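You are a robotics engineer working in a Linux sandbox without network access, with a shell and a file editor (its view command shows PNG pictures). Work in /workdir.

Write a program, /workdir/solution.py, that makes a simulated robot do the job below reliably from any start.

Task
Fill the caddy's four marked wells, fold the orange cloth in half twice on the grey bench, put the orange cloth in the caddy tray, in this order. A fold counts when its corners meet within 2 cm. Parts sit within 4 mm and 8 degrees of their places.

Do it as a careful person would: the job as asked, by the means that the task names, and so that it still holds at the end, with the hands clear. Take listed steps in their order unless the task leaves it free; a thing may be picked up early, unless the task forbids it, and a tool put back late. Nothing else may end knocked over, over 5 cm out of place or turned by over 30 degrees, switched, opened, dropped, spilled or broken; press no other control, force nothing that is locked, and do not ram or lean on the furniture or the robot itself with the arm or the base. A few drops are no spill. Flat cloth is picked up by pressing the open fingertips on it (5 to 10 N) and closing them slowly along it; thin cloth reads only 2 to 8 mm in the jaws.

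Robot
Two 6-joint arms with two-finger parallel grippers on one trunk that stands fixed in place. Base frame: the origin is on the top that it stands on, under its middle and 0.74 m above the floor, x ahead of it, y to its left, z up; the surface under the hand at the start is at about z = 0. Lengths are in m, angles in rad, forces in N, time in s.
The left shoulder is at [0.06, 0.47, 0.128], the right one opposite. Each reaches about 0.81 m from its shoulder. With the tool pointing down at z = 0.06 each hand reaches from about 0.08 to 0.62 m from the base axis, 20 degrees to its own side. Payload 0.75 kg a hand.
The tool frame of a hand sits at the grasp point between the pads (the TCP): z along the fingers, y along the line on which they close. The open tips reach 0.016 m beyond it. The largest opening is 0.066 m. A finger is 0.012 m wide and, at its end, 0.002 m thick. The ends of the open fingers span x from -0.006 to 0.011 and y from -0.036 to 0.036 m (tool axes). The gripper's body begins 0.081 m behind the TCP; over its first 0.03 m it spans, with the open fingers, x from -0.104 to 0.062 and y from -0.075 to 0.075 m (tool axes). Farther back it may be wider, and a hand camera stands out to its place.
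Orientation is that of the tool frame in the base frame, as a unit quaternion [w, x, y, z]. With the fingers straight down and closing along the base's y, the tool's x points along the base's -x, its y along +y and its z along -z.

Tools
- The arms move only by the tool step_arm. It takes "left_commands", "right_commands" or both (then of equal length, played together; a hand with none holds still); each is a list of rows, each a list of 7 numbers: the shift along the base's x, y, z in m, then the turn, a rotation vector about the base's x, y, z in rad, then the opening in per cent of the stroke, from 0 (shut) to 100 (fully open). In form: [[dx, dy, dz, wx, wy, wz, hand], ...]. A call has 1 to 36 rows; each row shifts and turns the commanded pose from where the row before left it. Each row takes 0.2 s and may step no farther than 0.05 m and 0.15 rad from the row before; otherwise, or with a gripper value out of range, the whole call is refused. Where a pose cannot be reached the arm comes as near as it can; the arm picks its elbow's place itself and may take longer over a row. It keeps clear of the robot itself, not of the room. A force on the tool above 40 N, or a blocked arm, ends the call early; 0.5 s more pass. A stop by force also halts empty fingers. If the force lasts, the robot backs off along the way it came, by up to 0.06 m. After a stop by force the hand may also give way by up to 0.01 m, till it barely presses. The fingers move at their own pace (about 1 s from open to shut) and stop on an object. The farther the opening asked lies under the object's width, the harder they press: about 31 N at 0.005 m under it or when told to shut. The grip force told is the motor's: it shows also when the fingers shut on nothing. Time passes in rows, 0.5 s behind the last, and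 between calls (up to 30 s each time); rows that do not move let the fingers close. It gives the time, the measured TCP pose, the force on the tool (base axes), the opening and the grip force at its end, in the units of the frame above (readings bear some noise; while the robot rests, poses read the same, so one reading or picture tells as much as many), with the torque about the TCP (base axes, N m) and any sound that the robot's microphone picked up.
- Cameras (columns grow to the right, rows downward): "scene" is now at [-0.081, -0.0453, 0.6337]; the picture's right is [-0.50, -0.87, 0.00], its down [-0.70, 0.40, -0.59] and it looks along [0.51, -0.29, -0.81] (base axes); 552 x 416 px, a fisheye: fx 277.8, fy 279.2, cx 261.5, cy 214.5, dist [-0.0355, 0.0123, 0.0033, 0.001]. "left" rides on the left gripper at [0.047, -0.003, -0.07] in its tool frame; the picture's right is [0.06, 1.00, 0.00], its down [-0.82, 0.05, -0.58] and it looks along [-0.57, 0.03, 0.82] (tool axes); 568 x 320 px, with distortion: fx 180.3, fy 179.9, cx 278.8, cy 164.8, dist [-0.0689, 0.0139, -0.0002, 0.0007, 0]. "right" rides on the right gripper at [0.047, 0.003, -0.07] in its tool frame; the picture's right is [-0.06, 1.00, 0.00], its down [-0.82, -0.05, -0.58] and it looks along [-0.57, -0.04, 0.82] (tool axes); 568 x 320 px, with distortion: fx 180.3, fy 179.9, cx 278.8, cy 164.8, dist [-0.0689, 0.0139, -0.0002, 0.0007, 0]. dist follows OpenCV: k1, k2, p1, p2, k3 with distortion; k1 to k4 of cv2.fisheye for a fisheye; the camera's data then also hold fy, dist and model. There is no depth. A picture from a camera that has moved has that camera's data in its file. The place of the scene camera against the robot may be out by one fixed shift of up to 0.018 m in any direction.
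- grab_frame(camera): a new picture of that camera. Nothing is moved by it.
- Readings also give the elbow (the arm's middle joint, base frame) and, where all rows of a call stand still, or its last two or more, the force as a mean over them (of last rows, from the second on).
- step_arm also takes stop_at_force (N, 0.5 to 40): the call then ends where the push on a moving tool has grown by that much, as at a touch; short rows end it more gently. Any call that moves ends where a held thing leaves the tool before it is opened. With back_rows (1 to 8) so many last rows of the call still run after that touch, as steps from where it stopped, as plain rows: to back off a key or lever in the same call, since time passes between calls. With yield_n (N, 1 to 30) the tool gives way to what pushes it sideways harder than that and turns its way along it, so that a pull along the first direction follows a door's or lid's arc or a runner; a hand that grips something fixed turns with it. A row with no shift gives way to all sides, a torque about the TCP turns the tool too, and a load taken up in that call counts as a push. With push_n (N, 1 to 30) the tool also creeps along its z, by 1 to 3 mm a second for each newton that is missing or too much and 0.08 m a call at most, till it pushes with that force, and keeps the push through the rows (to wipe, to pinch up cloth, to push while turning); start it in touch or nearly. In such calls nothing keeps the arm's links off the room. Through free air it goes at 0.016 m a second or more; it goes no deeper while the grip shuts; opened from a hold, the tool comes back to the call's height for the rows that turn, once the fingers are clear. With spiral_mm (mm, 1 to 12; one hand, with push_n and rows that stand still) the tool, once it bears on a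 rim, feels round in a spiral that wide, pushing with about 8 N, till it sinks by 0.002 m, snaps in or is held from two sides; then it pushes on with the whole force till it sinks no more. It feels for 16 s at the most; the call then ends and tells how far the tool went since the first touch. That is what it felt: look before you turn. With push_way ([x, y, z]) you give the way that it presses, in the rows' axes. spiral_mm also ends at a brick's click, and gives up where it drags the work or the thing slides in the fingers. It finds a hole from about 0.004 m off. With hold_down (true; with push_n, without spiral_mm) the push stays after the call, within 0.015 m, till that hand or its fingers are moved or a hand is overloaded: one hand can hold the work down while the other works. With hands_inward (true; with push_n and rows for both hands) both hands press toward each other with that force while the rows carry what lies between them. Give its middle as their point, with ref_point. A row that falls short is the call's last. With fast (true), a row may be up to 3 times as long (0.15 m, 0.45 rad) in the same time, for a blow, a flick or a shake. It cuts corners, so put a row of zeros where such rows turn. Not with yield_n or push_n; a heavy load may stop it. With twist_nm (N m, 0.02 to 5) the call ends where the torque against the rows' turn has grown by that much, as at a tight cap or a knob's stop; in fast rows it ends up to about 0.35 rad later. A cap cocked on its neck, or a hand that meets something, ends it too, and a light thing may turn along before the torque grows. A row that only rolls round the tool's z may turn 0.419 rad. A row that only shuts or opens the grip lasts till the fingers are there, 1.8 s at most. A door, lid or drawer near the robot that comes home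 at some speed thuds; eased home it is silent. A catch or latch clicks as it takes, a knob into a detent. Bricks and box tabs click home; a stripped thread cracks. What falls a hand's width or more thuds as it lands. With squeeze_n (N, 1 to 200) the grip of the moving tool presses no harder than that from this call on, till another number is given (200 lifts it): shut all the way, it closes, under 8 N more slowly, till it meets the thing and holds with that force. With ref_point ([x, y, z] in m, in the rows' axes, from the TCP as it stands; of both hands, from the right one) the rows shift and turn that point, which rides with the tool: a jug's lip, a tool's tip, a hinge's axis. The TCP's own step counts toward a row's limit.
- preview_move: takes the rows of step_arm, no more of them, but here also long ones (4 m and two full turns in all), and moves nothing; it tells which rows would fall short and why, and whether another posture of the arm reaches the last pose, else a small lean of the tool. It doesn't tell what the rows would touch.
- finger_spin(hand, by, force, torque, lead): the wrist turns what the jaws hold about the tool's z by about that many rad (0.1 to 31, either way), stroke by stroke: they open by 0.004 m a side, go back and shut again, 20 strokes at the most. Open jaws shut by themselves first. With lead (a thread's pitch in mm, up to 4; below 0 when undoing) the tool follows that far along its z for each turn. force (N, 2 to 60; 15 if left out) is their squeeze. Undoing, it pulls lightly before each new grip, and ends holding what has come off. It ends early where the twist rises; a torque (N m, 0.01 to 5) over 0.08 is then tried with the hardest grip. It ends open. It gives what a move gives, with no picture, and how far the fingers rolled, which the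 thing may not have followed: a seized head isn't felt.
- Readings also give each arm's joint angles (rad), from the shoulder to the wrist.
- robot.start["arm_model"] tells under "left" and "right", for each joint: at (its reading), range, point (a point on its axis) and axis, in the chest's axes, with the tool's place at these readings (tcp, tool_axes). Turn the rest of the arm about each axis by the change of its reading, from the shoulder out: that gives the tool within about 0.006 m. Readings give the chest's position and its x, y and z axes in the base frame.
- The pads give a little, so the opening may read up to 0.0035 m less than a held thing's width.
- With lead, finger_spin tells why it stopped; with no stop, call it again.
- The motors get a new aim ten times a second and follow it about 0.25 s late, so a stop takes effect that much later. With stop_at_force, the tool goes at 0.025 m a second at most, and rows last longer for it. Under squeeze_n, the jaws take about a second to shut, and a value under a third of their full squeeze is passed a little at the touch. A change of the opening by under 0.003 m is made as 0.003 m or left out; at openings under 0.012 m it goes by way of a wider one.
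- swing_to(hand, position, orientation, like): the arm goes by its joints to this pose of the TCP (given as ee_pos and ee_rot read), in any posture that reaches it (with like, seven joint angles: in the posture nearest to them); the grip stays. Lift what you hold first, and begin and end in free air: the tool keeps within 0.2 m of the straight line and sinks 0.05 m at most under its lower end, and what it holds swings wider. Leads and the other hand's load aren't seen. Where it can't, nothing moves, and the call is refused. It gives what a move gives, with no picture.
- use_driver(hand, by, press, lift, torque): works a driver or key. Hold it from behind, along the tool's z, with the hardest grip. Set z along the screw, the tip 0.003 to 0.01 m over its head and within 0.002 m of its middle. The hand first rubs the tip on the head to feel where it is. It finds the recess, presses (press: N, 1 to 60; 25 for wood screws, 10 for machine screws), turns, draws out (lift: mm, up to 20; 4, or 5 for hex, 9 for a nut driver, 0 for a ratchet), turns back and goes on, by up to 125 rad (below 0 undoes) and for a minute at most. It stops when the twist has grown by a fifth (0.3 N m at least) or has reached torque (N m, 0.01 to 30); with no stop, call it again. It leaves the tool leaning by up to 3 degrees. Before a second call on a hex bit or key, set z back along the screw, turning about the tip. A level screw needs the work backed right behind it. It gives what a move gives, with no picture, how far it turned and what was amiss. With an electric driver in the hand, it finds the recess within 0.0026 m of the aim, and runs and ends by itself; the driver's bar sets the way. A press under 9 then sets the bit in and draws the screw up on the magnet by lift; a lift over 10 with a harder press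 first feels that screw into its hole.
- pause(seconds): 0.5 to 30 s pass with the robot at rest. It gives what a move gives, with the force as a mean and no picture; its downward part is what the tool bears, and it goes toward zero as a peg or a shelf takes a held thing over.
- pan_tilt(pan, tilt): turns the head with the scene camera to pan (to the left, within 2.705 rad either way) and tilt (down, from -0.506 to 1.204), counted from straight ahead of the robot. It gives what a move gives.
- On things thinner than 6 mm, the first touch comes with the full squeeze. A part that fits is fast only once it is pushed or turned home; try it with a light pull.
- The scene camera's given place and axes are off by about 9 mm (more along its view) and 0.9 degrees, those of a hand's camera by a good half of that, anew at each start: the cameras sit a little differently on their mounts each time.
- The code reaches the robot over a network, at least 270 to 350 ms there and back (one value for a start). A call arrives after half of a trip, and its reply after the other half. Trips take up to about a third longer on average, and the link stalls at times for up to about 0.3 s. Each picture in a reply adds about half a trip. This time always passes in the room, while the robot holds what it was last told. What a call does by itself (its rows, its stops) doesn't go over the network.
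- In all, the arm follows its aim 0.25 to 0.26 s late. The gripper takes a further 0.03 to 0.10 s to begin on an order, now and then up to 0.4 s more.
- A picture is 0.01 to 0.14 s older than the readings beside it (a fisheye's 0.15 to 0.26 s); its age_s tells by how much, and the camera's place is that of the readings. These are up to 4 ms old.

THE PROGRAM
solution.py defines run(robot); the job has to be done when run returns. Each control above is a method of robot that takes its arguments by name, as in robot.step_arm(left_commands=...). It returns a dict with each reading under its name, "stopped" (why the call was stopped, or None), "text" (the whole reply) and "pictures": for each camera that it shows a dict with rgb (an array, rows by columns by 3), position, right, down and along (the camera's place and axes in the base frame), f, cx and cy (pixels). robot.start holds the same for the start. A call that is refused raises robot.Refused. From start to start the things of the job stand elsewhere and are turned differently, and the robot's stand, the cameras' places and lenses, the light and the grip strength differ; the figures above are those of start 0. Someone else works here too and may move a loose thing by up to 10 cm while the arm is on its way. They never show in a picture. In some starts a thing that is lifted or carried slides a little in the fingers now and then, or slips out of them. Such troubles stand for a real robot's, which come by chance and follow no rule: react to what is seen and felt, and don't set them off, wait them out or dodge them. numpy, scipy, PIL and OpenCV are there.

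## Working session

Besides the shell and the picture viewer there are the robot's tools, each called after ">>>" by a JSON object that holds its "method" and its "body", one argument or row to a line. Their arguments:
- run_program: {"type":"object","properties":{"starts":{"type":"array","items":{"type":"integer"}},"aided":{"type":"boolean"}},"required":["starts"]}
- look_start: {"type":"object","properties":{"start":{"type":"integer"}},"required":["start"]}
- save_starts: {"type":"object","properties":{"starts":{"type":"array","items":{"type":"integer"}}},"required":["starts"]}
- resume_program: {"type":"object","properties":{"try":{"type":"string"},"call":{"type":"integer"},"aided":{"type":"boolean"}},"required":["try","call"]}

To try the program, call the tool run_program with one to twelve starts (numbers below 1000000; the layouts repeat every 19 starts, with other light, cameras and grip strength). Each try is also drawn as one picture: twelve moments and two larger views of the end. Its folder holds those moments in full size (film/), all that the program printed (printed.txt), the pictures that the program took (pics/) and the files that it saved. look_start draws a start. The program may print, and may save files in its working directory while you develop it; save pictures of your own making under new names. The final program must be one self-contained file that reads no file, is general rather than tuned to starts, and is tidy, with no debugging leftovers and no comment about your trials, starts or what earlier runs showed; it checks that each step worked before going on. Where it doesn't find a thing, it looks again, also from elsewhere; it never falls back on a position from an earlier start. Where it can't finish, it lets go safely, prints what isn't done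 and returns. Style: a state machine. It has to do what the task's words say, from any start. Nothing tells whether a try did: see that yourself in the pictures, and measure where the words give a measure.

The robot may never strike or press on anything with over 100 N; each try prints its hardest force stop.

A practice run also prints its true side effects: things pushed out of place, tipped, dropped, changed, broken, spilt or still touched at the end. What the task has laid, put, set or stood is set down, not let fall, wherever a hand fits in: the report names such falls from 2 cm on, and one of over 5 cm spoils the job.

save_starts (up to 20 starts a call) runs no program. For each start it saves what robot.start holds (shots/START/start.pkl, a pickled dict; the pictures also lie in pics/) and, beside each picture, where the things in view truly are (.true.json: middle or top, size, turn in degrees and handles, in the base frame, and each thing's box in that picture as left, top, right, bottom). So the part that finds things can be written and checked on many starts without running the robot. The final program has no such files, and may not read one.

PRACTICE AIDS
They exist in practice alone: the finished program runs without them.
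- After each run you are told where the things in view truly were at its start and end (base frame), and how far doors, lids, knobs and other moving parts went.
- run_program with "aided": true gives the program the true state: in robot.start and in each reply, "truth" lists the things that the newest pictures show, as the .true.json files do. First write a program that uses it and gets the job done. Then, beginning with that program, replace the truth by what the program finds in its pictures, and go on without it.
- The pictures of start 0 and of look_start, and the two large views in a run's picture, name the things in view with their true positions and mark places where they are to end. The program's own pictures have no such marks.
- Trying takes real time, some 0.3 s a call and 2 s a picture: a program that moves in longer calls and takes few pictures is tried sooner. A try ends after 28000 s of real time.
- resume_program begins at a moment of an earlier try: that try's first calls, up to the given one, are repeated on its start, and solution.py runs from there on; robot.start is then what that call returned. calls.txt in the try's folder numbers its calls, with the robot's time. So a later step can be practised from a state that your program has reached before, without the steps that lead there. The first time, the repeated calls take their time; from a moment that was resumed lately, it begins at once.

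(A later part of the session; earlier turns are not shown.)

```bash
cd /workdir; cat dev/p9_*.py
```

```text
# ---------------------------------------------------------------- the cloth's part of the job

AHEAD, LEFT = way(0.0), way(np.pi / 2)
NEAR, MIDDLE, FAR = 0.15, 0.365, 0.62       # along the lane in which the cloth is worked
# Ways of the fingertips that hold the cloth, as distance from the lane's middle toward the robot and height:
# to hang it up, to lay its lower half down, and to lay all of it down.
HANG = ((0.175, 0.31), (0.175, 0.29))
TRAIL = ((0.175, 0.27), (0.115, 0.24), (0.025, 0.215), (-0.075, 0.125), (-0.115, 0.11), (-0.075, 0.105))
SPREAD = ((-0.175, 0.31), (-0.175, 0.27), (-0.075, 0.22), (0.06, 0.07))
STOW = ((-0.12, 0.065), (-0.02, 0.075), (0.037, 0.05), (0.037, 0.014))     # the same from the tray's middle
CLOSING = np.linspace(JAWS, 0.0, 9)[1:]     # the openings of a pinch, row by row
CLOTH_TRIES = 36
PINCH_TRIES = 2                             # after so many failed pinches the cloth is moved
LAYER = 0.001                               # the cloth's thickness under a fingertip

FLIP = ((0.03, 0.055), (0.0, 0.095), (0.07, 0.105))     # the same from the pinch, to raise half of the strip
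# The last of the way, with the fingers' pitch; its slope sets where the crease forms.
LANDING = ((-0.06, 0.065, 0.15), (-0.025, 0.035, 0.3), (0.0, 0.016, PITCH))
GATHER = 0.004                              # how far a pinch draws a corner in
UNROLL = (0.018, 0.02)                      # how far the pinched edge of each fold unrolls from the fingertips
ASIDE = (-0.001, 0.0)                       # how far to the left of its place the top layer of each fold is held
VEER = 0.1                                  # how far the strip's stiff spine turns it as it is raised
PIN = 0.12                                  # with the jaws that slanted, only the inner fingertip presses on the cloth
CRIMP = 0.021                               # how far the jaws close to turn a curled edge down
SPINE_BITE = 0.04                           # the width of the folded cloth that is gathered to carry it

Hold = namedtuple("Hold", "origin along span")      # both hands hold an edge across a track
Lead = namedtuple("Lead", "edge goal facing depth")     # to bring the edge of a folded cloth to a goal, facing a way


class Job(Wells):

    def __init__(self, robot):
        super().__init__(robot)
        self.tilts = {hand: [] for hand in HANDS}
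        self.drift = np.zeros(3)        # where the hands find the cloth against where the scene camera has it
        self.lane = None
        self.outline = self.plans = self.lead = self.hold = self.insets = self.targets = None
        self.way_back = None            # the state that lays the held cloth down again after a setback
        self.creases = []               # for each fold made, the way that its crease faces
        self.drags = []                 # from where to where corners have been dragged since the cloth was lifted

    # ------------------------------------------------------------ seeing the cloth

    def see_cloth(self):
        """Takes the cloth's outline from the scene camera, and finds the strip of bench that has most room for it."""
        view = self.overview()
        self.map_clutter(view, but_cloth=True)
        view.free = ~np.any([part.cover(view, pose, 0.01) for part, pose in self.parts.items()], 0)
        view.origin = view.origin + self.drift
        self.outline = Outline(view, np.array([0.36, 0.12, 0.0]), 0.36, 0.002)
        show(self.outline, self.outline.corners(), name="s")  #D
        self.clutter[:, :2] += self.drift[:2]
        self.correct_caddy()
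        obstacles = self.obstacles()
        beside = obstacles[(obstacles[:, 0] > 0.15) & (obstacles[:, 0] < 0.54)]
        ys = np.arange(0.0, 0.17, 0.005)
        room = (np.abs(beside[:, 1] - ys[:, None]) - beside[:, 2]).min(1)
        self.lane = ys[np.argmax(np.minimum(room, 0.2) - 0.01 * ys)]
        log("lane", self.lane, room.max(), self.drift)  #D

    def see_corner(self, hand, corner, reach):
        """The corner as a hand's camera shows it, within reach of where it was expected."""
        outline = Outline(self.arms.look(hand), corner.tip, 0.11, 0.001)
        found = outline.corners(0.035) if corner.score > VAGUE else [
            corner._replace(tip=point) for point in outline.points[outline.seen]]
        found = [c for c in found if np.linalg.norm(c.tip - corner.tip) < reach and c.inward @ corner.inward > 0.7]
        show(outline, found[:3], [corner.tip], "h")  #D
        if not found:
            raise Setback("the cloth's corner is not where it was")
        return max(found, key=lambda c: c.score - np.linalg.norm(c.tip - corner.tip) / reach)

    def sight(self, plans):
        """Looks at each hand's corner from two heights. How the corner seems to shift tells how the hand truly leans."""
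        arms, sighted = self.arms, {}
        self.reach_for({hand: (pinch_at(plan)[0] + 0.1 * plan.axes[:, 2] / plan.axes[2, 2], plan.axes)
                        for hand, plan in plans.items()}, STROKE)
        far = {hand: plan._replace(corner=self.see_corner(hand, plan.corner, 0.05)) for hand, plan in plans.items()}
        heights = {hand: arms.pose[hand][0][2] for hand in plans}
        arms.move({hand: [(pinch_at(plan)[0] + 0.025 * UP, plan.axes)] for hand, plan in far.items()}, 0.025, 1.0)
        for hand, (cost, before, axes) in far.items():
            try:
                corner = self.see_corner(hand, before, 0.02)
            except Setback:
                corner = self.see_corner(hand, before._replace(score=VAGUE), 0.015)
            slope = (before.tip - corner.tip) / (heights[hand] - arms.pose[hand][0][2])
            across = axes[:, 1] @ turn(outward(hand, corner.tip) * UP)
            if min(before.score, corner.score) > 0.4 and np.linalg.norm(slope) < 0.15:
                self.tilts[hand].append((across, slope @ axes[:, 1]))
            tilt = self.tilt(hand, corner.tip, axes)
            log("corner", hand, round(before.score, 2), round(corner.score, 2), corner.tip, "off", (1000 * (corner.tip - plans[hand].corner.tip)).round(), "vis %.1f used %.1f" % (np.degrees(slope @ axes[:, 1]), np.degrees(tilt @ axes[:, 1])), "true", near_truth(corner.tip))  #D
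            corner = corner._replace(tip=corner.tip - 0.025 * tilt)
            sighted[hand] = Pinch(cost, corner, turn(np.cross(tilt, UP)) @ axes)
        self.drift += 0.5 * np.mean([sighted[hand].corner.tip - plans[hand].corner.tip for hand in plans], 0)
        return sighted

    def tilt(self, hand, point, axes):
        """How a hand truly leans along the line of its jaws, from its sightings; later ones count more."""
        rows = np.array([np.r_[across[:2], slope] for across, slope in self.tilts[hand]]).reshape(-1, 3)
        rows = np.vstack([rows * 0.7 ** np.arange(len(rows))[::-1, None], 0.15 * np.eye(2, 3)])
        across = axes[:, 1] @ turn(outward(hand, point) * UP)
        return np.linalg.lstsq(rows[:, :2], rows[:, 2], rcond=None)[0] @ across[:2] * axes[:, 1]

    def see_targets(self, reach):
        """Finds the corners of the lower half anew by their edges; tells whether those in full view are square."""
        along, offsets, square = self.aim_fold().along, [], True
        across = left_of(along)
        for hand, side in zip(HANDS, (1, -1)):
            target, view = self.targets[hand], self.arms.look(hand)
            tip = self.arms.point(hand, TIP)
            view.origin = view.origin - tip[2] * level(self.tilt(hand, tip, self.arms.pose[hand][1]))
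            outline = Outline(view, target, 0.11, 0.001)
            offsets.append([outline.beyond(target, along, side * across, reach),
                            side * outline.beyond(target, side * across, along, reach)])
            found = target + offsets[-1] @ np.array([along, across])
            scores = [corner.score for corner in outline.corners(0.035) if np.linalg.norm(corner.tip - found) < 0.03]
            square &= np.isnan(found).any() or max(scores, default=0.0) > 0.1
            show(outline, outline.corners(0.035), [target, np.nan_to_num(found)], "h"); log("EDGES", hand, (1000 * np.array(offsets[-1])).round(), np.round(scores, 2))  #D
        offsets = np.nan_to_num(np.where(np.isnan(offsets), offsets[::-1], offsets))
        self.targets = {hand: self.targets[hand] + offset @ [along, across] for hand, offset in zip(HANDS, offsets)}
        log("LOWER", int(square), [(c, near_truth(c)) for c in self.targets.values()])  #D
        return square

    # ------------------------------------------------------------ handling the cloth

    def reach_for(self, goals, opening):
        """Takes each hand, its jaws that far open, to a pose over whatever stands between."""
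        paths = {}
        for hand, goal in goals.items():
            self.arms.opening[hand] = opening
            poses = route(hand, self.arms.pose[hand], goal, hand_points(STROKE), self.obstacles())
            paths[hand] = poses + poses[-1:] * (4 - len(poses))
        self.arms.move(paths, 0.045)

    def slide(self, paths, force):
        """Presses the fingertips on the cloth at each path's first pose and draws it along through the others."""
        arms, self.tries["pinch"] = self.arms, 0
        arms.move({hand: [(poses[0][0] + 0.009 * UP, poses[0][1])] for hand, poses in paths.items()}, 0.02, 1.0)
        arms.touch(paths, force)
        arms.move({hand: [(level(point, arms.aim[hand][0][2]), axes) for point, axes in poses[1:]]
                   for hand, poses in paths.items()}, 0.015, 0.0, push_n=force, push_way=[0, 0, -1])
        arms.aim.update({hand: arms.pose[hand] for hand in paths})
        arms.shift({hand: 0.08 * UP for hand in paths}, 0.03)

    def open_out(self, outs, opening):
        """Opens fingers that rest on the cloth. The inner fingertip stays and pins all layers, the outer one moves out."""
        arms, turns = self.arms, {}
        T("pressed"); log("  tips", [arms.point(h, TIP) for h in HANDS], [round(arms.pose[h][1][2, 1] * np.sign(arms.pose[h][1][:, 1] @ o), 3) for h, o in outs.items()])  #D
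        ramp = np.r_[0.0, 0.0, np.linspace(0.012, opening, 8)]
        for hand, out in outs.items():
            jaws = arms.pose[hand][1][:, 1]
            lack = np.clip(PIN - jaws[2] * np.sign(jaws @ out), -0.1, 0.1)
            turns[hand] = np.outer(np.arange(len(ramp)) == 0, lack * np.cross(out, UP))
        arms.press({hand: np.maximum(ramp, arms.opening[hand]) for hand in outs}, 5, turns=turns,
                   shifts={hand: np.outer(np.diff(ramp, prepend=0.0) / 2, out) for hand, out in outs.items()})
        T("opened"); log("  tips", [arms.point(h, TIP) for h in HANDS], [round(arms.pose[h][1][2, 1] * np.sign(arms.pose[h][1][:, 1] @ o), 3) for h, o in outs.items()])  #D

    def iron(self, hold):
        """Strokes the kinks that the pinches have left out over the cloth's edge, and presses that edge flat."""
        arms, (middle, out, span), twice = self.arms, hold, len(self.creases) == 2
        back, wider = (0.027, 0.016) if twice else (0.022, 0.02)
        poses = abreast(middle - back * out, out, span + wider, -PIN)
        arms.opening.update({hand: 0.004 for hand in HANDS})
        arms.move({hand: [(tcp + height * UP, axes) for height in (0.05, 0.05, 0.05, 0.012)]
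                   for hand, (tcp, axes) in poses.items()}, 0.02, 1.0)
        arms.touch(HANDS, 5)
        self.open_out({hand: out for hand in HANDS}, 0.046 if twice else 0.048)
        arms.press({hand: [arms.opening[hand]] * 4 for hand in HANDS}, 5,
                   turns={hand: np.outer([1, 1, 0, 0], (0.06 if twice else 0.11) * np.cross(UP, out)) for hand in HANDS})
        T("tamped"); log("  tips", [arms.point(h, TIP) for h in HANDS])  #D
        if twice:
            arms.shift({"right": 0.06 * UP}, 0.03)
            self.crimp("left", out)
        arms.shift({hand: 0.06 * UP for hand in HANDS[:2 - twice]}, 0.03)
        T("ironed"); [snap(arms.look(h), "w") for h in HANDS if V.get("snap")]  #D

    def crimp(self, hand, out):
        """Bends the cloth between the open fingertips into a ridge, which turns its curled edge down."""
        arms = self.arms
        arms.level_jaws([hand], 6)
        T("levelled"); log("  tips", [arms.point(h, TIP) for h in HANDS])  #D
        ramp = np.linspace(arms.opening[hand], arms.opening[hand] - CRIMP, 5)[1:]
        arms.press({hand: ramp}, 6, shifts={hand: np.tile(-CRIMP / 8 * out, (4, 1))})
        T("crimped"); log("  tips", [arms.point(h, TIP) for h in HANDS], arms.gap(hand)); snap(arms.look(hand), "w")  #D

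    def pinch(self, poses, sweeps, layers):
        """Gathers an edge of so many layers. The inner fingertip pins it, and the outer one sweeps in along the bench."""
        arms = self.arms
        goals = {hand: tcp + 0.007 * UP for hand, (tcp, _) in poses.items()}
        arms.opening.update({hand: JAWS for hand in poses})
        arms.move({hand: [(goals[hand], axes)] for hand, (_, axes) in poses.items()}, 0.01, 1.0)
        arms.settle(goals, np.zeros(3), np.array([0.003, 0.003, 0.006]))
        arms.touch(poses, 7)
        arms.level_jaws(poses, 7)
        for hand in poses: log("touch", hand, (1000 * (arms.pose[hand][0] - poses[hand][0]) @ poses[hand][1]).round(1))  #D
        dips = np.diff(LAYER * layers / np.maximum(np.r_[JAWS, CLOSING - 0.008], 0.014))
        for _ in range(4):
            rest = CLOSING < max(0.004, min(map(arms.gap, poses)) - 0.003)
            try:
                arms.press({hand: CLOSING[rest] for hand in poses}, 7,
                           shifts={hand: JAWS / 2 / len(CLOSING) * sweep for hand, sweep in sweeps.items()},
                           turns={hand: np.outer(dips[rest], np.cross(sweep, UP)) for hand, sweep in sweeps.items()})
                break
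            except Setback:
                pass
        arms.grip({hand: 0.0 for hand in poses}, 2)
        for hand in poses: log("closed", hand, (1000 * (arms.pose[hand][0] - poses[hand][0]) @ poses[hand][1]).round(1), arms.gap(hand))  #D

    def pinch_edge(self, layers):
        """Pinches both ends of the planned edge and peels it off the bench; gives the pinches and their spots."""
        self.tries["pinch"] += 1
        arms, plans = self.arms, self.sight(self.plans)
        T("before")  #D
        for hand, plan in plans.items():
            self.check_room(hand, plan)
        self.pinch({hand: pinch_at(plan) for hand, plan in plans.items()},
                   {hand: sweep_of(plan) for hand, plan in plans.items()}, layers)
        spots = {hand: level(arms.point(hand, TIP)) for hand in HANDS}
        self.insets = {hand: (spots[hand] - plan.corner.tip) @ facing(plan.axes) - GATHER for hand, plan in plans.items()}
        arms.shift({hand: 0.035 * UP + 0.02 * sweep_of(plan) for hand, plan in plans.items()}, 0.015)
        T("peeled"); log("PINCH", round(1000 * np.linalg.norm(spots["left"] - spots["right"])), self.insets, [round(p.corner.score, 2) for p in plans.values()])  #D
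        try:
            self.check_hold(HANDS)
< truncated lines 224-396 >
...Hold(origin + 0.135 * along, along, span), LANDING[1:])
        return self.survey_cloth

    # ------------------------------------------------------------ folding

    def guess_targets(self, along, width):
        """Expects the corners of the lower half that far apart, half a side from the fingertips along a direction."""
        middle = level(np.mean([self.arms.point(hand, TIP) for hand in HANDS], 0)) + SIDE / 2 * along
        self.targets = {hand: middle + side * width / 2 * left_of(along) for hand, side in zip(HANDS, (1, -1))}

    def lay_half(self):
        """Lays the hanging cloth's lower half on the bench, and looks whether its corners have come to lie flat."""
        self.carry_edge(self.hold, HANG, 0.035, rest=6)
        self.check_hold(HANDS)
        T("hang")  #D
        self.carry_edge(self.hold, TRAIL, 0.02)
        T("short"); log("  tips", [self.arms.point(h, TIP) for h in HANDS])  #D
        self.check_hold(HANDS)
        excess = (self.hold.span - self.span() - 0.003) * left_of(self.hold.along)
        if excess @ LEFT > 0.001:
            self.arms.shift({"left": -excess, "right": excess})
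        self.guess_targets(self.hold.along, SIDE)
        self.see_targets(0.06)
        if self.near_targets(LANDING[0], 0.045) or self.tries["curl"]:
            return self.close_fold
        self.tries["curl"] += 1
        return self.spread_cloth

    def aim_fold(self):
        """The hold at whose origin the fingertips have to let go for the held corners to meet the lower ones.

        The strip may trail askew from the hands; these then have to arrive as their own mirror image."""
        (origin, along, _), (left, right), span = self.hold, self.targets.values(), self.span()
        if self.creases:
            along = way(np.clip(2 * bearing((left + right) / 2 - origin) - bearing(along), -0.27, 0.27))
        else:
            along = unit(np.cross(right - left, UP))
        across = left_of(along)
        by_left = left - (self.insets["left"] + span / 2) * across
        by_right = right + (self.insets["right"] + span / 2) * across
        middle = by_left if self.creases else (by_left + by_right) / 2
        log("AIM", (1000 * middle).round(), round(np.degrees(bearing(along))))  #D
        return Hold(middle + ASIDE[len(self.creases)] * across - UNROLL[len(self.creases)] * along, along, span)

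    def near_targets(self, station, reach):
        """Brings the held edge to a station on its way down, and looks at the lower half again, as it may slide."""
        distance, height, pitch = station
        self.carry_edge(self.aim_fold(), [(distance + 0.004 * len(self.creases), height, pitch)], 0.012, trust=1.0)
        T("high"); log("  tips", [self.arms.point(h, TIP) for h in HANDS])  #D
        self.check_hold(HANDS)
        return self.see_targets(reach)

    def close_fold(self):
        """Lays the held corners on those of the lower half."""
        self.near_targets(LANDING[1], 0.03)
        hold = self.aim_fold()
        self.creases.append(-hold.along)
        self.lay_edge(hold, LANDING[-1:])
        T("FOLD%d" % len(self.creases)); [snap(self.arms.look(h), "w") for h in HANDS]  #D
        if V.get("stop") == len(self.creases): return None  #D
        return self.survey_cloth

    def lift_strip(self):
        """Takes the strip up by both corners of its near end, with both layers."""
        end = self.lead.edge
        along, poses = -end.out, abreast(end.middle, -end.out, END_SPAN)
        self.plans = {hand: Pinch(0.0, corner, poses[hand][1]) for hand, corner in zip(HANDS, (end.left, end.right))}
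        plans, left, right = self.pinch_edge(2)
        self.hold, self.way_back = Hold((left + right) / 2, along, np.linalg.norm(left - right)), self.lay_strip
        self.carry_edge(self.hold, [(0.035, 0.045)], 0.02)
        T("up")  #D
        self.check_hold(HANDS)
        self.check_bare(plans["left"].corner)
        return self.raise_strip

    def lay_strip(self):
        """Takes the strip's end back down."""
        origin, along, span = self.hold
        self.lay_edge(Hold(origin - 0.01 * along, -along, span), [(-0.04, 0.05), (0.0, 0.016)])
        return self.survey_cloth

    def raise_strip(self):
        """Draws the strip toward the robot, raises its held half, and looks for its other end."""
        origin, along, span = self.hold
        self.hold = Hold(origin + (NEAR - origin[0]) * along, along, span)
        self.carry_edge(self.hold, FLIP, 0.02)
        T("over"); log("  tips", [self.arms.point(h, TIP) for h in HANDS])  #D
        self.guess_targets(turn(VEER * UP) @ along, SIDE / 2 + 0.005)
        self.see_targets(0.05)
        self.near_targets(LANDING[0], 0.045)
        return self.close_fold

    # ------------------------------------------------------------ moving the folded cloth

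    def course(self):
        """The places of the folded cloth's middle and the ways that its leading edge faces, from here to the goal."""
        edge, goal, facing_there, depth = self.lead
        angle, shares = np.clip(wrap(bearing(facing_there) - bearing(edge.out)), -1.9, 1.9), np.linspace(0, 1, 7)
        begin, end = edge.middle - depth / 2 * edge.out, goal - depth / 2 * facing_there
        log("TURN", round(np.degrees(angle)), begin, end)  #D
        self.creases = [turn(angle * UP) @ crease for crease in self.creases]
        return begin + np.outer(shares ** 1.5, end - begin), np.array([turn(s * angle * UP) @ edge.out for s in shares])

    def press_path(self, hand, spots, outs):
        """The cost and poses of the best way for a hand to press on these spots, its jaws along these directions."""
        obstacles, options = self.obstacles(), []
        for flip, lean in product((np.pi / 2, -np.pi / 2), (0.0, 0.3, -0.3, 0.55, -0.55)):
            poses, costs = [], []
            for spot, out in zip(spots, outs):
                axes = tool_axes(bearing(out) + flip, lean)
                axes = turn(np.cross(self.tilt(hand, spot, axes), UP)) @ axes
                leant = within_reach(hand, spot - axes @ TIP, axes, 0.575)[1]
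                poses.append((spot - leant @ TIP, leant))
                costs.append(min(room_cost(hand, *poses[-1], obstacles), 20) + 10 * np.linalg.norm(turn_between(axes, leant)))
            wraps = np.abs(np.diff([spin_of(hand, pose) for pose in poses])).max() > 3
            options.append((max(costs) + np.mean(costs) + 2 * lean ** 2 + 50 * wraps, poses))
        return min(options, key=first)

    def press_pair(self, middles, outs, halves):
        """The cost and paths of the best way for both hands to press that far to either side of these spots."""
        ends, options = halves[:, None] * outs, []
        for side in (1, -1):
            left = self.press_path("left", middles + side * ends, outs)
            right = self.press_path("right", middles - side * ends, outs)
            crossed = (side * outs[:, 1]).min() < -0.45 or not all(map(apart, left[1], right[1]))
            options.append((left[0] + right[0] + 50 * crossed, {"left": left[1], "right": right[1]}))
        log("  costs", [round(o[0], 1) for o in options])  #D
        return min(options, key=first)

    def shove(self, paths, opening, force):
        self.reach_for({hand: (poses[0][0] + 0.06 * UP, poses[0][1]) for hand, poses in paths.items()}, opening)
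        self.slide(paths, force)

    def turn_strip(self):
        """Presses on the strip near both ends, and slides and turns it as a whole, keeping it taut."""
        middles, outs = self.course()
        self.shove(self.press_pair(middles, outs, np.linspace(0.092, 0.096, len(outs)))[1], 0.004, 6)
        return self.survey_cloth

    def turn_square(self):
        """Presses the open fingers on the middle of the folded cloth, and slides and turns it as a whole."""
        spots, outs = self.course()
        cost, poses, hand = min(((*self.press_path(hand, spots, outs), hand) for hand in HANDS), key=first)
        log("  cost", hand, round(cost, 1))  #D
        self.shove({hand: poses}, STROKE, 8)
        return self.survey_cloth

    def spine_pose(self, point, out):
        """The right hand's pose with the fingertips at a point and the jaws about along a direction, clear of the parts."""
        obstacles, options = self.obstacles(), []
        for skew, lean in product((0.0, 0.2, 0.4), (0.0, 0.15, 0.3, 0.45, 0.6)):
            axes = tool_axes(bearing(out) + np.pi / 2 + skew, lean)
            axes = within_reach("right", point - axes @ TIP, axes, 0.57)[1]
            cost = min(room_cost("right", point - axes @ TIP, axes, obstacles[obstacles[:, 3] > 0.03]), 20)
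            options.append((cost + 2 * lean ** 2 + 10 * skew ** 2 + 100 * axes[2, 1] ** 2, axes))
        cost, axes = min(options, key=first)
        log("  spine", round(cost, 1), round(np.degrees(lean_of(axes))), round(np.degrees(axes[2, 1])))  #D
        return point - axes @ TIP, axes

    def see_spine(self, hand, edge):
        """How far beyond an edge of the scene camera's outline the hand's camera has it. A part may hide it."""
        with suppress(Setback):
            outline = Outline(self.arms.look(hand), edge.middle, 0.16, 0.001)
            show(outline, outline.corners(), [edge.middle], "h")  #D
            offsets = outline.points[outline.seen] - edge.middle
            spine = offsets[(np.abs(np.cross(edge.out, offsets)[:, 2]) < 0.03) & (np.abs(offsets @ edge.out) < 0.05)]
            if len(spine) >= 10:
                return np.median(spine @ edge.out)
        if self.tries["spine"] == 1:
            raise Setback("the folded cloth is not where it was")
        return 0.0

    def take_square(self):
        """Pinches the folded cloth by the middle of its spine. A thick roll in the jaws is the upper half alone."""
        arms, hand, edge = self.arms, "right", self.lead.edge
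        bite = SPINE_BITE + 0.012 * min(self.tries["spine"], 1)
        self.tries["spine"] += 1
        tcp, axes = self.spine_pose(edge.middle, edge.out)
        self.reach_for({hand: (tcp + 0.08 * axes[:, 2] / axes[2, 2], axes)}, STROKE)
        spot = edge.middle + (self.see_spine(hand, edge) + JAWS / 2 - bite) * edge.out
        axes = turn(np.cross(self.tilt(hand, spot, axes), UP)) @ axes
        T("before")  #D
        self.pinch({hand: (spot - axes @ TIP, axes)}, {hand: -edge.out}, 4)
        arms.shift({hand: 0.03 * UP}, 0.015)
        T("pinched"); snap(arms.look(hand), "w")  #D
        self.check_hold([hand])
        if arms.gap(hand) > 0.0065 and self.tries["spine"] < 3:
            raise Setback("the lower half of the cloth has stayed behind")
        return self.stow_cloth

    def stow_cloth(self):
        """Draws the cloth over the tray's wall and sets it down beyond the middle, so that its tail comes in too."""
        arms, hand, pull = self.arms, "right", self.lead.facing
        tray = level(self.caddy.at(Caddy.TRAY))
        log("CARRY", tray, pull)  #D
        for distance, height in STOW:
            arms.move({hand: [self.spine_pose(tray + distance * pull + height * UP, pull)]}, 0.012, 1.0)
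            T("carry")  #D
        arms.work_jaws({hand: [0.01, 0.018, 0.026]}, {hand: np.tile(0.004 * pull, (3, 1))})
        arms.shift({hand: 0.12 * UP}, 0.03)
        T("STOWED")  #D
        return self.check_tray

    def check_tray(self):
        """From above, a cloth that lies in the tray has the caddy all round it. Any other is slid farther in."""
        arms, hand, tray = self.arms, "right", level(self.caddy.at(Caddy.TRAY))
        self.tries["tray"] += 1
        self.reach_for({hand: (tray + 0.17 * UP - 0.07 * AHEAD, tool_axes(0.0))}, STROKE)
        view = arms.look(hand)
        view.free &= ~np.any([part.cover(view, pose, 0.012) for part, pose in self.parts.items()], 0)
        outline = Outline(view, tray, 0.2, 0.001)
        snap(view, "w")  #D
        plan = outline.plan
        teal = plan.lay(view, view.mask("teal")) * plan.fill(self.caddy.outline(margin=0.04)) > 0.5
        rim = np.float32(hull(plan.points[teal] if teal.sum() > 2000 else self.caddy.outline()))
        outside = outline.points[[cv2.pointPolygonTest(rim, point[:2], True) < -0.012 for point in outline.points]]
        log("TRAY", len(outside), outline.seen.mean().round(2), round(outline.area / SIDE ** 2, 2), outline.middle - tray, truth("caddy tray"), truth() and truth()["centre"]); T("END")  #D
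        self.stowed = len(outside) < 4 and np.linalg.norm(outline.middle - tray) < 0.05
        if np.linalg.norm(outline.middle - tray) > 0.1:
            self.tries["tray"] = 0
            return self.survey_cloth
        if self.stowed or self.tries["tray"] > 2:
            return self.survey
        inward = unit(outline.middle - outside.mean(0)) if len(outside) else unit(tray - outline.middle)
        spots = [outline.middle + distance * inward + 0.006 * UP for distance in (0.01, 0.03)]
        self.shove({hand: [self.spine_pose(spot, self.lead.facing) for spot in spots]}, 0.02, 4)
        return self.check_tray

    # ------------------------------------------------------------ setbacks

    def free_cloth(self):
        """Lays down whatever of the cloth is still held, and lets go."""
        arms, way_back, self.way_back = self.arms, self.way_back, None
        if way_back:
            return way_back
        shut = [hand for hand in HANDS if arms.opening[hand] == 0]
        if shut:
            arms.move({hand: [(level(arms.pose[hand][0], 0.04), arms.pose[hand][1])] for hand in shut}, 0.02)
            arms.grip({hand: 0.03 for hand in shut}, 3)
        arms.shift({hand: 0.06 * UP for hand in HANDS}, 0.03)
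        return self.check_tray if self.tries["tray"] else self.survey_cloth

    def report(self):
        """Prints what is left undone."""
        undone = [f"the {part.name} is not in its well" for part in PARTS if part not in self.seated]
        undone += ["the cloth is not folded twice"] * (len(self.creases) < 2)
        undone += ["the cloth is not in the tray"] * (not self.stowed)
        print("Not done: " + "; ".join(undone) if undone else "Done.")

    def run(self):
        state = self.survey
        began = time.time()  #D
        while state and self.tries["setback"] < SETBACKS + 5:
            if time.time() - began > V.get("cap", 2300) and state == self.survey_cloth: break  #D
            log("== STATE", state.__name__, self.arms.reply["t"], self.move and self.move.part.name)  #D
            try:
                state = state()
            except (Setback, self.arms.robot.Refused) as setback:
                log("SETBACK", setback)  #D
                self.tries["setback"] += 1
                state = self.free_cloth if self.tries["cloth"] and self.held is None else self.recover
        T("LAST")  #D
        self.report()


def run(robot):
    robot = Spy(robot)  #D
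    V["k"] = min(V.get("ks", [(0, 0)]), key=lambda e: np.abs(np.r_[robot.start["left_ee_pos"], robot.start["right_ee_pos"]] - e[0]).sum())[1]  #D
    Job(robot).run()
```

```bash
cd /workdir; sed -n 218,400p dev/p9_fold.py
```

```text
        spots = {hand: level(arms.point(hand, TIP)) for hand in HANDS}
        self.insets = {hand: (spots[hand] - plan.corner.tip) @ facing(plan.axes) - GATHER for hand, plan in plans.items()}
        arms.shift({hand: 0.035 * UP + 0.02 * sweep_of(plan) for hand, plan in plans.items()}, 0.015)
        T("peeled"); log("PINCH", round(1000 * np.linalg.norm(spots["left"] - spots["right"])), self.insets, [round(p.corner.score, 2) for p in plans.values()])  #D
        try:
            self.check_hold(HANDS)
        except Setback:
            arms.shift({hand: -0.016 * UP - 0.03 * sweep_of(plan) for hand, plan in plans.items()}, 0.01)
            self.let_go({hand: -sweep_of(plan) for hand, plan in plans.items()})
            raise
        self.tries["pinch"] = 0
        return plans, spots["left"], spots["right"]

    def check_room(self, hand, plan):
        """Looks whether the caddy is under the fingertip that is to come down beside the cloth."""
        view, (tcp, axes) = self.arms.look(hand), pinch_at(plan)
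        spots = view.project(level(tcp + axes @ TIP, 0.01) - JAWS / 2 * sweep_of(plan) + 0.004 * ring(10))
        log("ROOM", hand, view.holds(view.mask("teal") & view.free, spots).mean(), view.holds(view.free, spots).mean())  #D
        if view.holds(view.mask("teal") & view.free, spots).mean() > 0.25:
            raise Setback("the cloth's corner lies against the caddy")

    def check_hold(self, hands):
        for hand in hands: log("HOLD", hand, self.arms.gap(hand), self.arms.squeeze(hand), near_truth(self.arms.point(hand, TIP)))  #D
        if not all(self.arms.gap(hand) > 0.0006 and self.arms.squeeze(hand) > 1.5 for hand in hands):
            raise Setback("the cloth is not in the fingers")

    def check_bare(self, corner):
        """Looks whether a layer has stayed behind where the strip's open corner lay."""
        view, along = self.arms.look("left"), self.hold.along
        snap(view, "w")  #D
        spots = view.project([corner.tip + a * along + b * np.cross(along, UP)
                              for a, b in product(np.linspace(0.0, 0.035, 8), np.linspace(0.0, 0.05, 9))])
        log("BARE", view.holds(view.mask("orange") & view.free, spots).mean(), view.holds(view.free, spots).mean())  #D
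        if view.holds(view.mask("orange") & view.free, spots).mean() > 0.1:
            raise Setback("a layer of the cloth has stayed behind")

    def span(self):
        """How far apart the hands are. A taut edge keeps them nearer than told, and they spring apart on letting go."""
        return np.linalg.norm(level(self.arms.point("left", TIP) - self.arms.point("right", TIP)))

    def carry_edge(self, hold, stations, step, **options):
        """Takes the edge that both hands hold along a track, through stations of distance, height and any pitch."""
        origin, along, span = hold
        poses = [abreast(origin + distance * along + height * UP, along, span, *pitch) for distance, height, *pitch in stations]
        self.arms.move({hand: [pose[hand] for pose in poses] for hand in HANDS}, step, **options)

    def let_go(self, outs):
        """Opens each pinch and draws the fingers back; the outer one unrolls the cloth's edge as it goes."""
        arms, self.way_back = self.arms, None
        jaws = {hand: arms.aim[hand][1][:, 1] * np.sign(arms.aim[hand][1][:, 1] @ out) for hand, out in outs.items()}
        arms.work_jaws({hand: [0.012, 0.024, 0.036] for hand in outs},
                       {hand: np.tile(-0.002 * jaws[hand], (3, 1)) for hand in outs})
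        T("parted")  #D
        arms.shift({hand: 0.05 * np.cross(jaws[hand], np.cross(UP, out)) for hand, out in outs.items()}, 0.02)
        T("free"); [snap(self.arms.look(h), "w") for h in HANDS if V.get("snap")]  #D

    def lay_edge(self, hold, stations):
        """Brings the held edge down to a track's origin through these stations, lets it go and lays it flat."""
        arms, hold = self.arms, hold._replace(span=self.span())
        try:
            self.carry_edge(hold, stations, 0.01, trust=1.0)
        except Setback:
            self.carry_edge(hold, stations[-1:], 0.01, trust=1.0)
        with suppress(Setback):
            middle = np.mean([tcp + axes @ TIP for tcp, axes in arms.aim.values()], 0)
            half = self.span() / 2 * left_of(hold.along)
            arms.settle({"left": middle + half, "right": middle - half}, TIP, np.array([0.003, 0.003, 0.004]), 2)
        T("down"); log("  tips", [self.arms.point(h, TIP) for h in HANDS], [self.arms.gap(h) for h in HANDS])  #D
        self.let_go({hand: hold.along for hand in HANDS})
        self.iron(hold)

    # ------------------------------------------------------------ deciding what the cloth needs

    def survey_cloth(self):
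        self.tries["cloth"] += 1
        self.see_cloth()
        log("AREA", round(self.outline.area / SIDE ** 2, 2), len(self.creases), [(round(s.flaw), round(1000 * s.span)) for s in self.outline.sides()], [(round(float(e.flaw), 1), round(np.degrees(bearing(e.out)))) for e in self.outline.hems(9)[:2]]); T("survey")  #D
        while self.creases and not self.outline.is_folded(len(self.creases)):
            log("UNDONE")  #D
            self.creases.pop()
        if self.tries["cloth"] > CLOTH_TRIES or self.tries["setback"] >= SETBACKS:
            return None
        return (self.judge_open, self.judge_strip, self.judge_square)[len(self.creases)]

    def judge_open(self):
        """A cloth that shows a whole side is taken up by it. Any other is dragged, or lifted by a part of a side."""
        if self.outline.area > 0.88 * SIDE ** 2 and self.tries["smooth"] < 2:
            return self.smooth_cloth
        if self.tries["pinch"] >= PINCH_TRIES:
            return self.drag_cloth
        dragged = len(self.drags) >= (1 if self.tries["lift"] else 3)
        for edge in self.outline.hems() + (self.outline.stretches()[:3] if dragged else []):
            self.plans = pinch_pair(edge, self.obstacles())
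            if self.plans:
                log("PAIR", round(edge.flaw, 1), round(1000 * edge.span), round(np.degrees(bearing(edge.out))), [(round(p.cost, 1), round(np.degrees(bearing(facing(p.axes)))), round(np.degrees(lean_of(p.axes)))) for p in self.plans.values()])  #D
                return self.lift_cloth
        return self.drag_cloth

    def judge_strip(self):
        """The strip is folded away from the robot, with the first crease on the right."""
        end = max(self.outline.sides(), key=lambda side: side.out @ np.cross(self.creases[0], UP))
        along, obstacles = -end.out, self.obstacles()
        goals = np.array([[0.21, self.lane + y, 0.0] for y in np.arange(-0.04, 0.06, 0.01)])
        costs = np.minimum([flip_cost(goal, AHEAD, obstacles) for goal in goals], 15)
        self.lead = Lead(end, goals[gaussian_filter1d(costs, 1.5, mode="nearest").argmin()], -AHEAD, SIDE)
        log("ENDCOST", flip_cost(end.middle, along, obstacles), end.middle, along, self.lead.goal, costs.min())  #D
        ready = along[0] > 0.95 and flip_cost(end.middle, along, obstacles) < costs.min() + 5
        return self.lift_strip if ready and self.tries["pinch"] < PINCH_TRIES else self.turn_strip

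    def judge_square(self):
        """The folded cloth is brought up beside the tray, with its spine, the first crease, ahead."""
        edge = max(self.outline.sides(), key=lambda side: side.out @ self.creases[0])
        pull = way(self.caddy.yaw) * -np.sign(self.caddy.axes[1, 0])
        self.lead = Lead(edge, level(self.caddy.at(Caddy.TRAY)) - 0.17 * pull, pull, SIDE / 2)
        ready = edge.out @ pull > 0.95 and np.linalg.norm(edge.middle - self.lead.goal) < 0.04
        return self.take_square if ready else self.turn_square

    # ------------------------------------------------------------ opening the cloth

    def drag_cloth(self):
        """Drags a corner along the bench to an end of the lane, which draws the cloth open."""
        arms, hand, middle, options = self.arms, "left", self.outline.middle, []
        ends = [corner.tip for hem in self.outline.hems() for corner in (hem.left, hem.right)]
        for corner, far in product(self.outline.corners(), (False, True)):
            goal = np.array([FAR, self.lane, 0.0] if far else [NEAR, min(self.lane, 0.06), 0.0])
            gain = np.linalg.norm(goal - middle) - np.linalg.norm(corner.tip - middle)
            out = unit(corner.tip - middle) @ unit(goal - middle)
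            useful = not self.drags if far else any(np.allclose(corner.tip, end) for end in ends)
            repeats = sum(np.linalg.norm(np.r_[corner.tip, goal] - drag) < 0.05 for drag in self.drags)
            cost = 2 * (1 - out) ** 2 - 5 * corner.score - 50 * min(gain, 0.15) - 4 * useful + 4 * repeats
            cost += 20 * (np.linalg.norm(goal - corner.tip) < (0.18 if far else 0.05))
            options.append((cost, corner, goal))
        _, corner, goal = min(options, key=first)
        self.drags.append(np.r_[corner.tip, goal])
        log("DRAG", round(corner.score, 2), corner.tip, goal)  #D
        plan = Pinch(0.0, corner, tool_axes(outward(hand, corner.tip)))
        with suppress(Setback):
            plan = self.sight({hand: plan})[hand]
        spot = plan.corner.tip + 0.018 * plan.corner.inward - plan.axes @ TIP
        arms.opening[hand] = 0.004
        arms.move({hand: [(spot + 0.05 * UP, plan.axes)]}, 0.02, 1.0, rest=4)
        self.slide({hand: [(spot, plan.axes), (goal, plan.axes)]}, 5)
        return self.survey_cloth

    def smooth_cloth(self):
        """Presses on the open cloth at both ends of its shorter diagonal and draws that taut, to take out its pleats."""
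        self.tries["smooth"] += 1
        start, end = self.outline.shorter_diagonal()
        halves = np.linalg.norm(end - start) / 2 - np.array([0.05, 0.035, 0.02])
        cost, paths = self.press_pair(np.tile((start + end) / 2, (3, 1)), np.tile(unit(end - start), (3, 1)), halves)
        log("SMOOTH", round(cost, 1), start, end, near_truth(start), near_truth(end))  #D
        if cost > 25:
            return self.judge_open
        self.shove(paths, 0.004, 7)
        T("smoothed")  #D
        return self.survey_cloth

    def lift_cloth(self):
        """Takes the open cloth up by an edge and draws that taut. Only a whole side of a flat cloth will do for the fold."""
        plans, left, right = self.pinch_edge(1)
        self.tries["lift"] += 1
        self.tries["smooth"], self.drags = 0, []
        span, most = np.linalg.norm(left - right), SIDE - sum(self.insets.values()) - 0.003
        score = min(plan.corner.score for plan in plans.values())
        ripples = 0.0 if score <= VAGUE or span < most - 0.06 else 0.03 if score > 0.3 else 0.012
        self.hold = Hold(level([MIDDLE, self.lane]), -AHEAD, min(span + ripples, most))
        self.way_back = self.spread_cloth
        place = (left + right) / 2 + 0.06 * sweep_of(plans["left"])
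        self.carry_edge(self.hold, [(np.clip(MIDDLE - place[0], -0.12, 0.12), 0.18)], 0.025)
        whole = ripples and span + ripples > most - 0.004 * self.tries["lift"]
        flat = self.outline.area > (0.95 - 0.04 * self.tries["lift"]) * SIDE ** 2
        return self.lay_half if whole and flat else self.spread_cloth

    def spread_cloth(self):
        """Lays all of the hanging cloth down again."""
        origin, along, span = hold = self.hold
        self.carry_edge(hold, [((self.arms.point("left", TIP) - origin) @ along, 0.2), SPREAD[0]], 0.035, rest=6)
        self.carry_edge(hold, SPREAD[1:], 0.02)
        self.lay_edge(Hold(origin + 0.135 * along, along, span), LANDING[1:])
        return self.survey_cloth

    # ------------------------------------------------------------ folding
```

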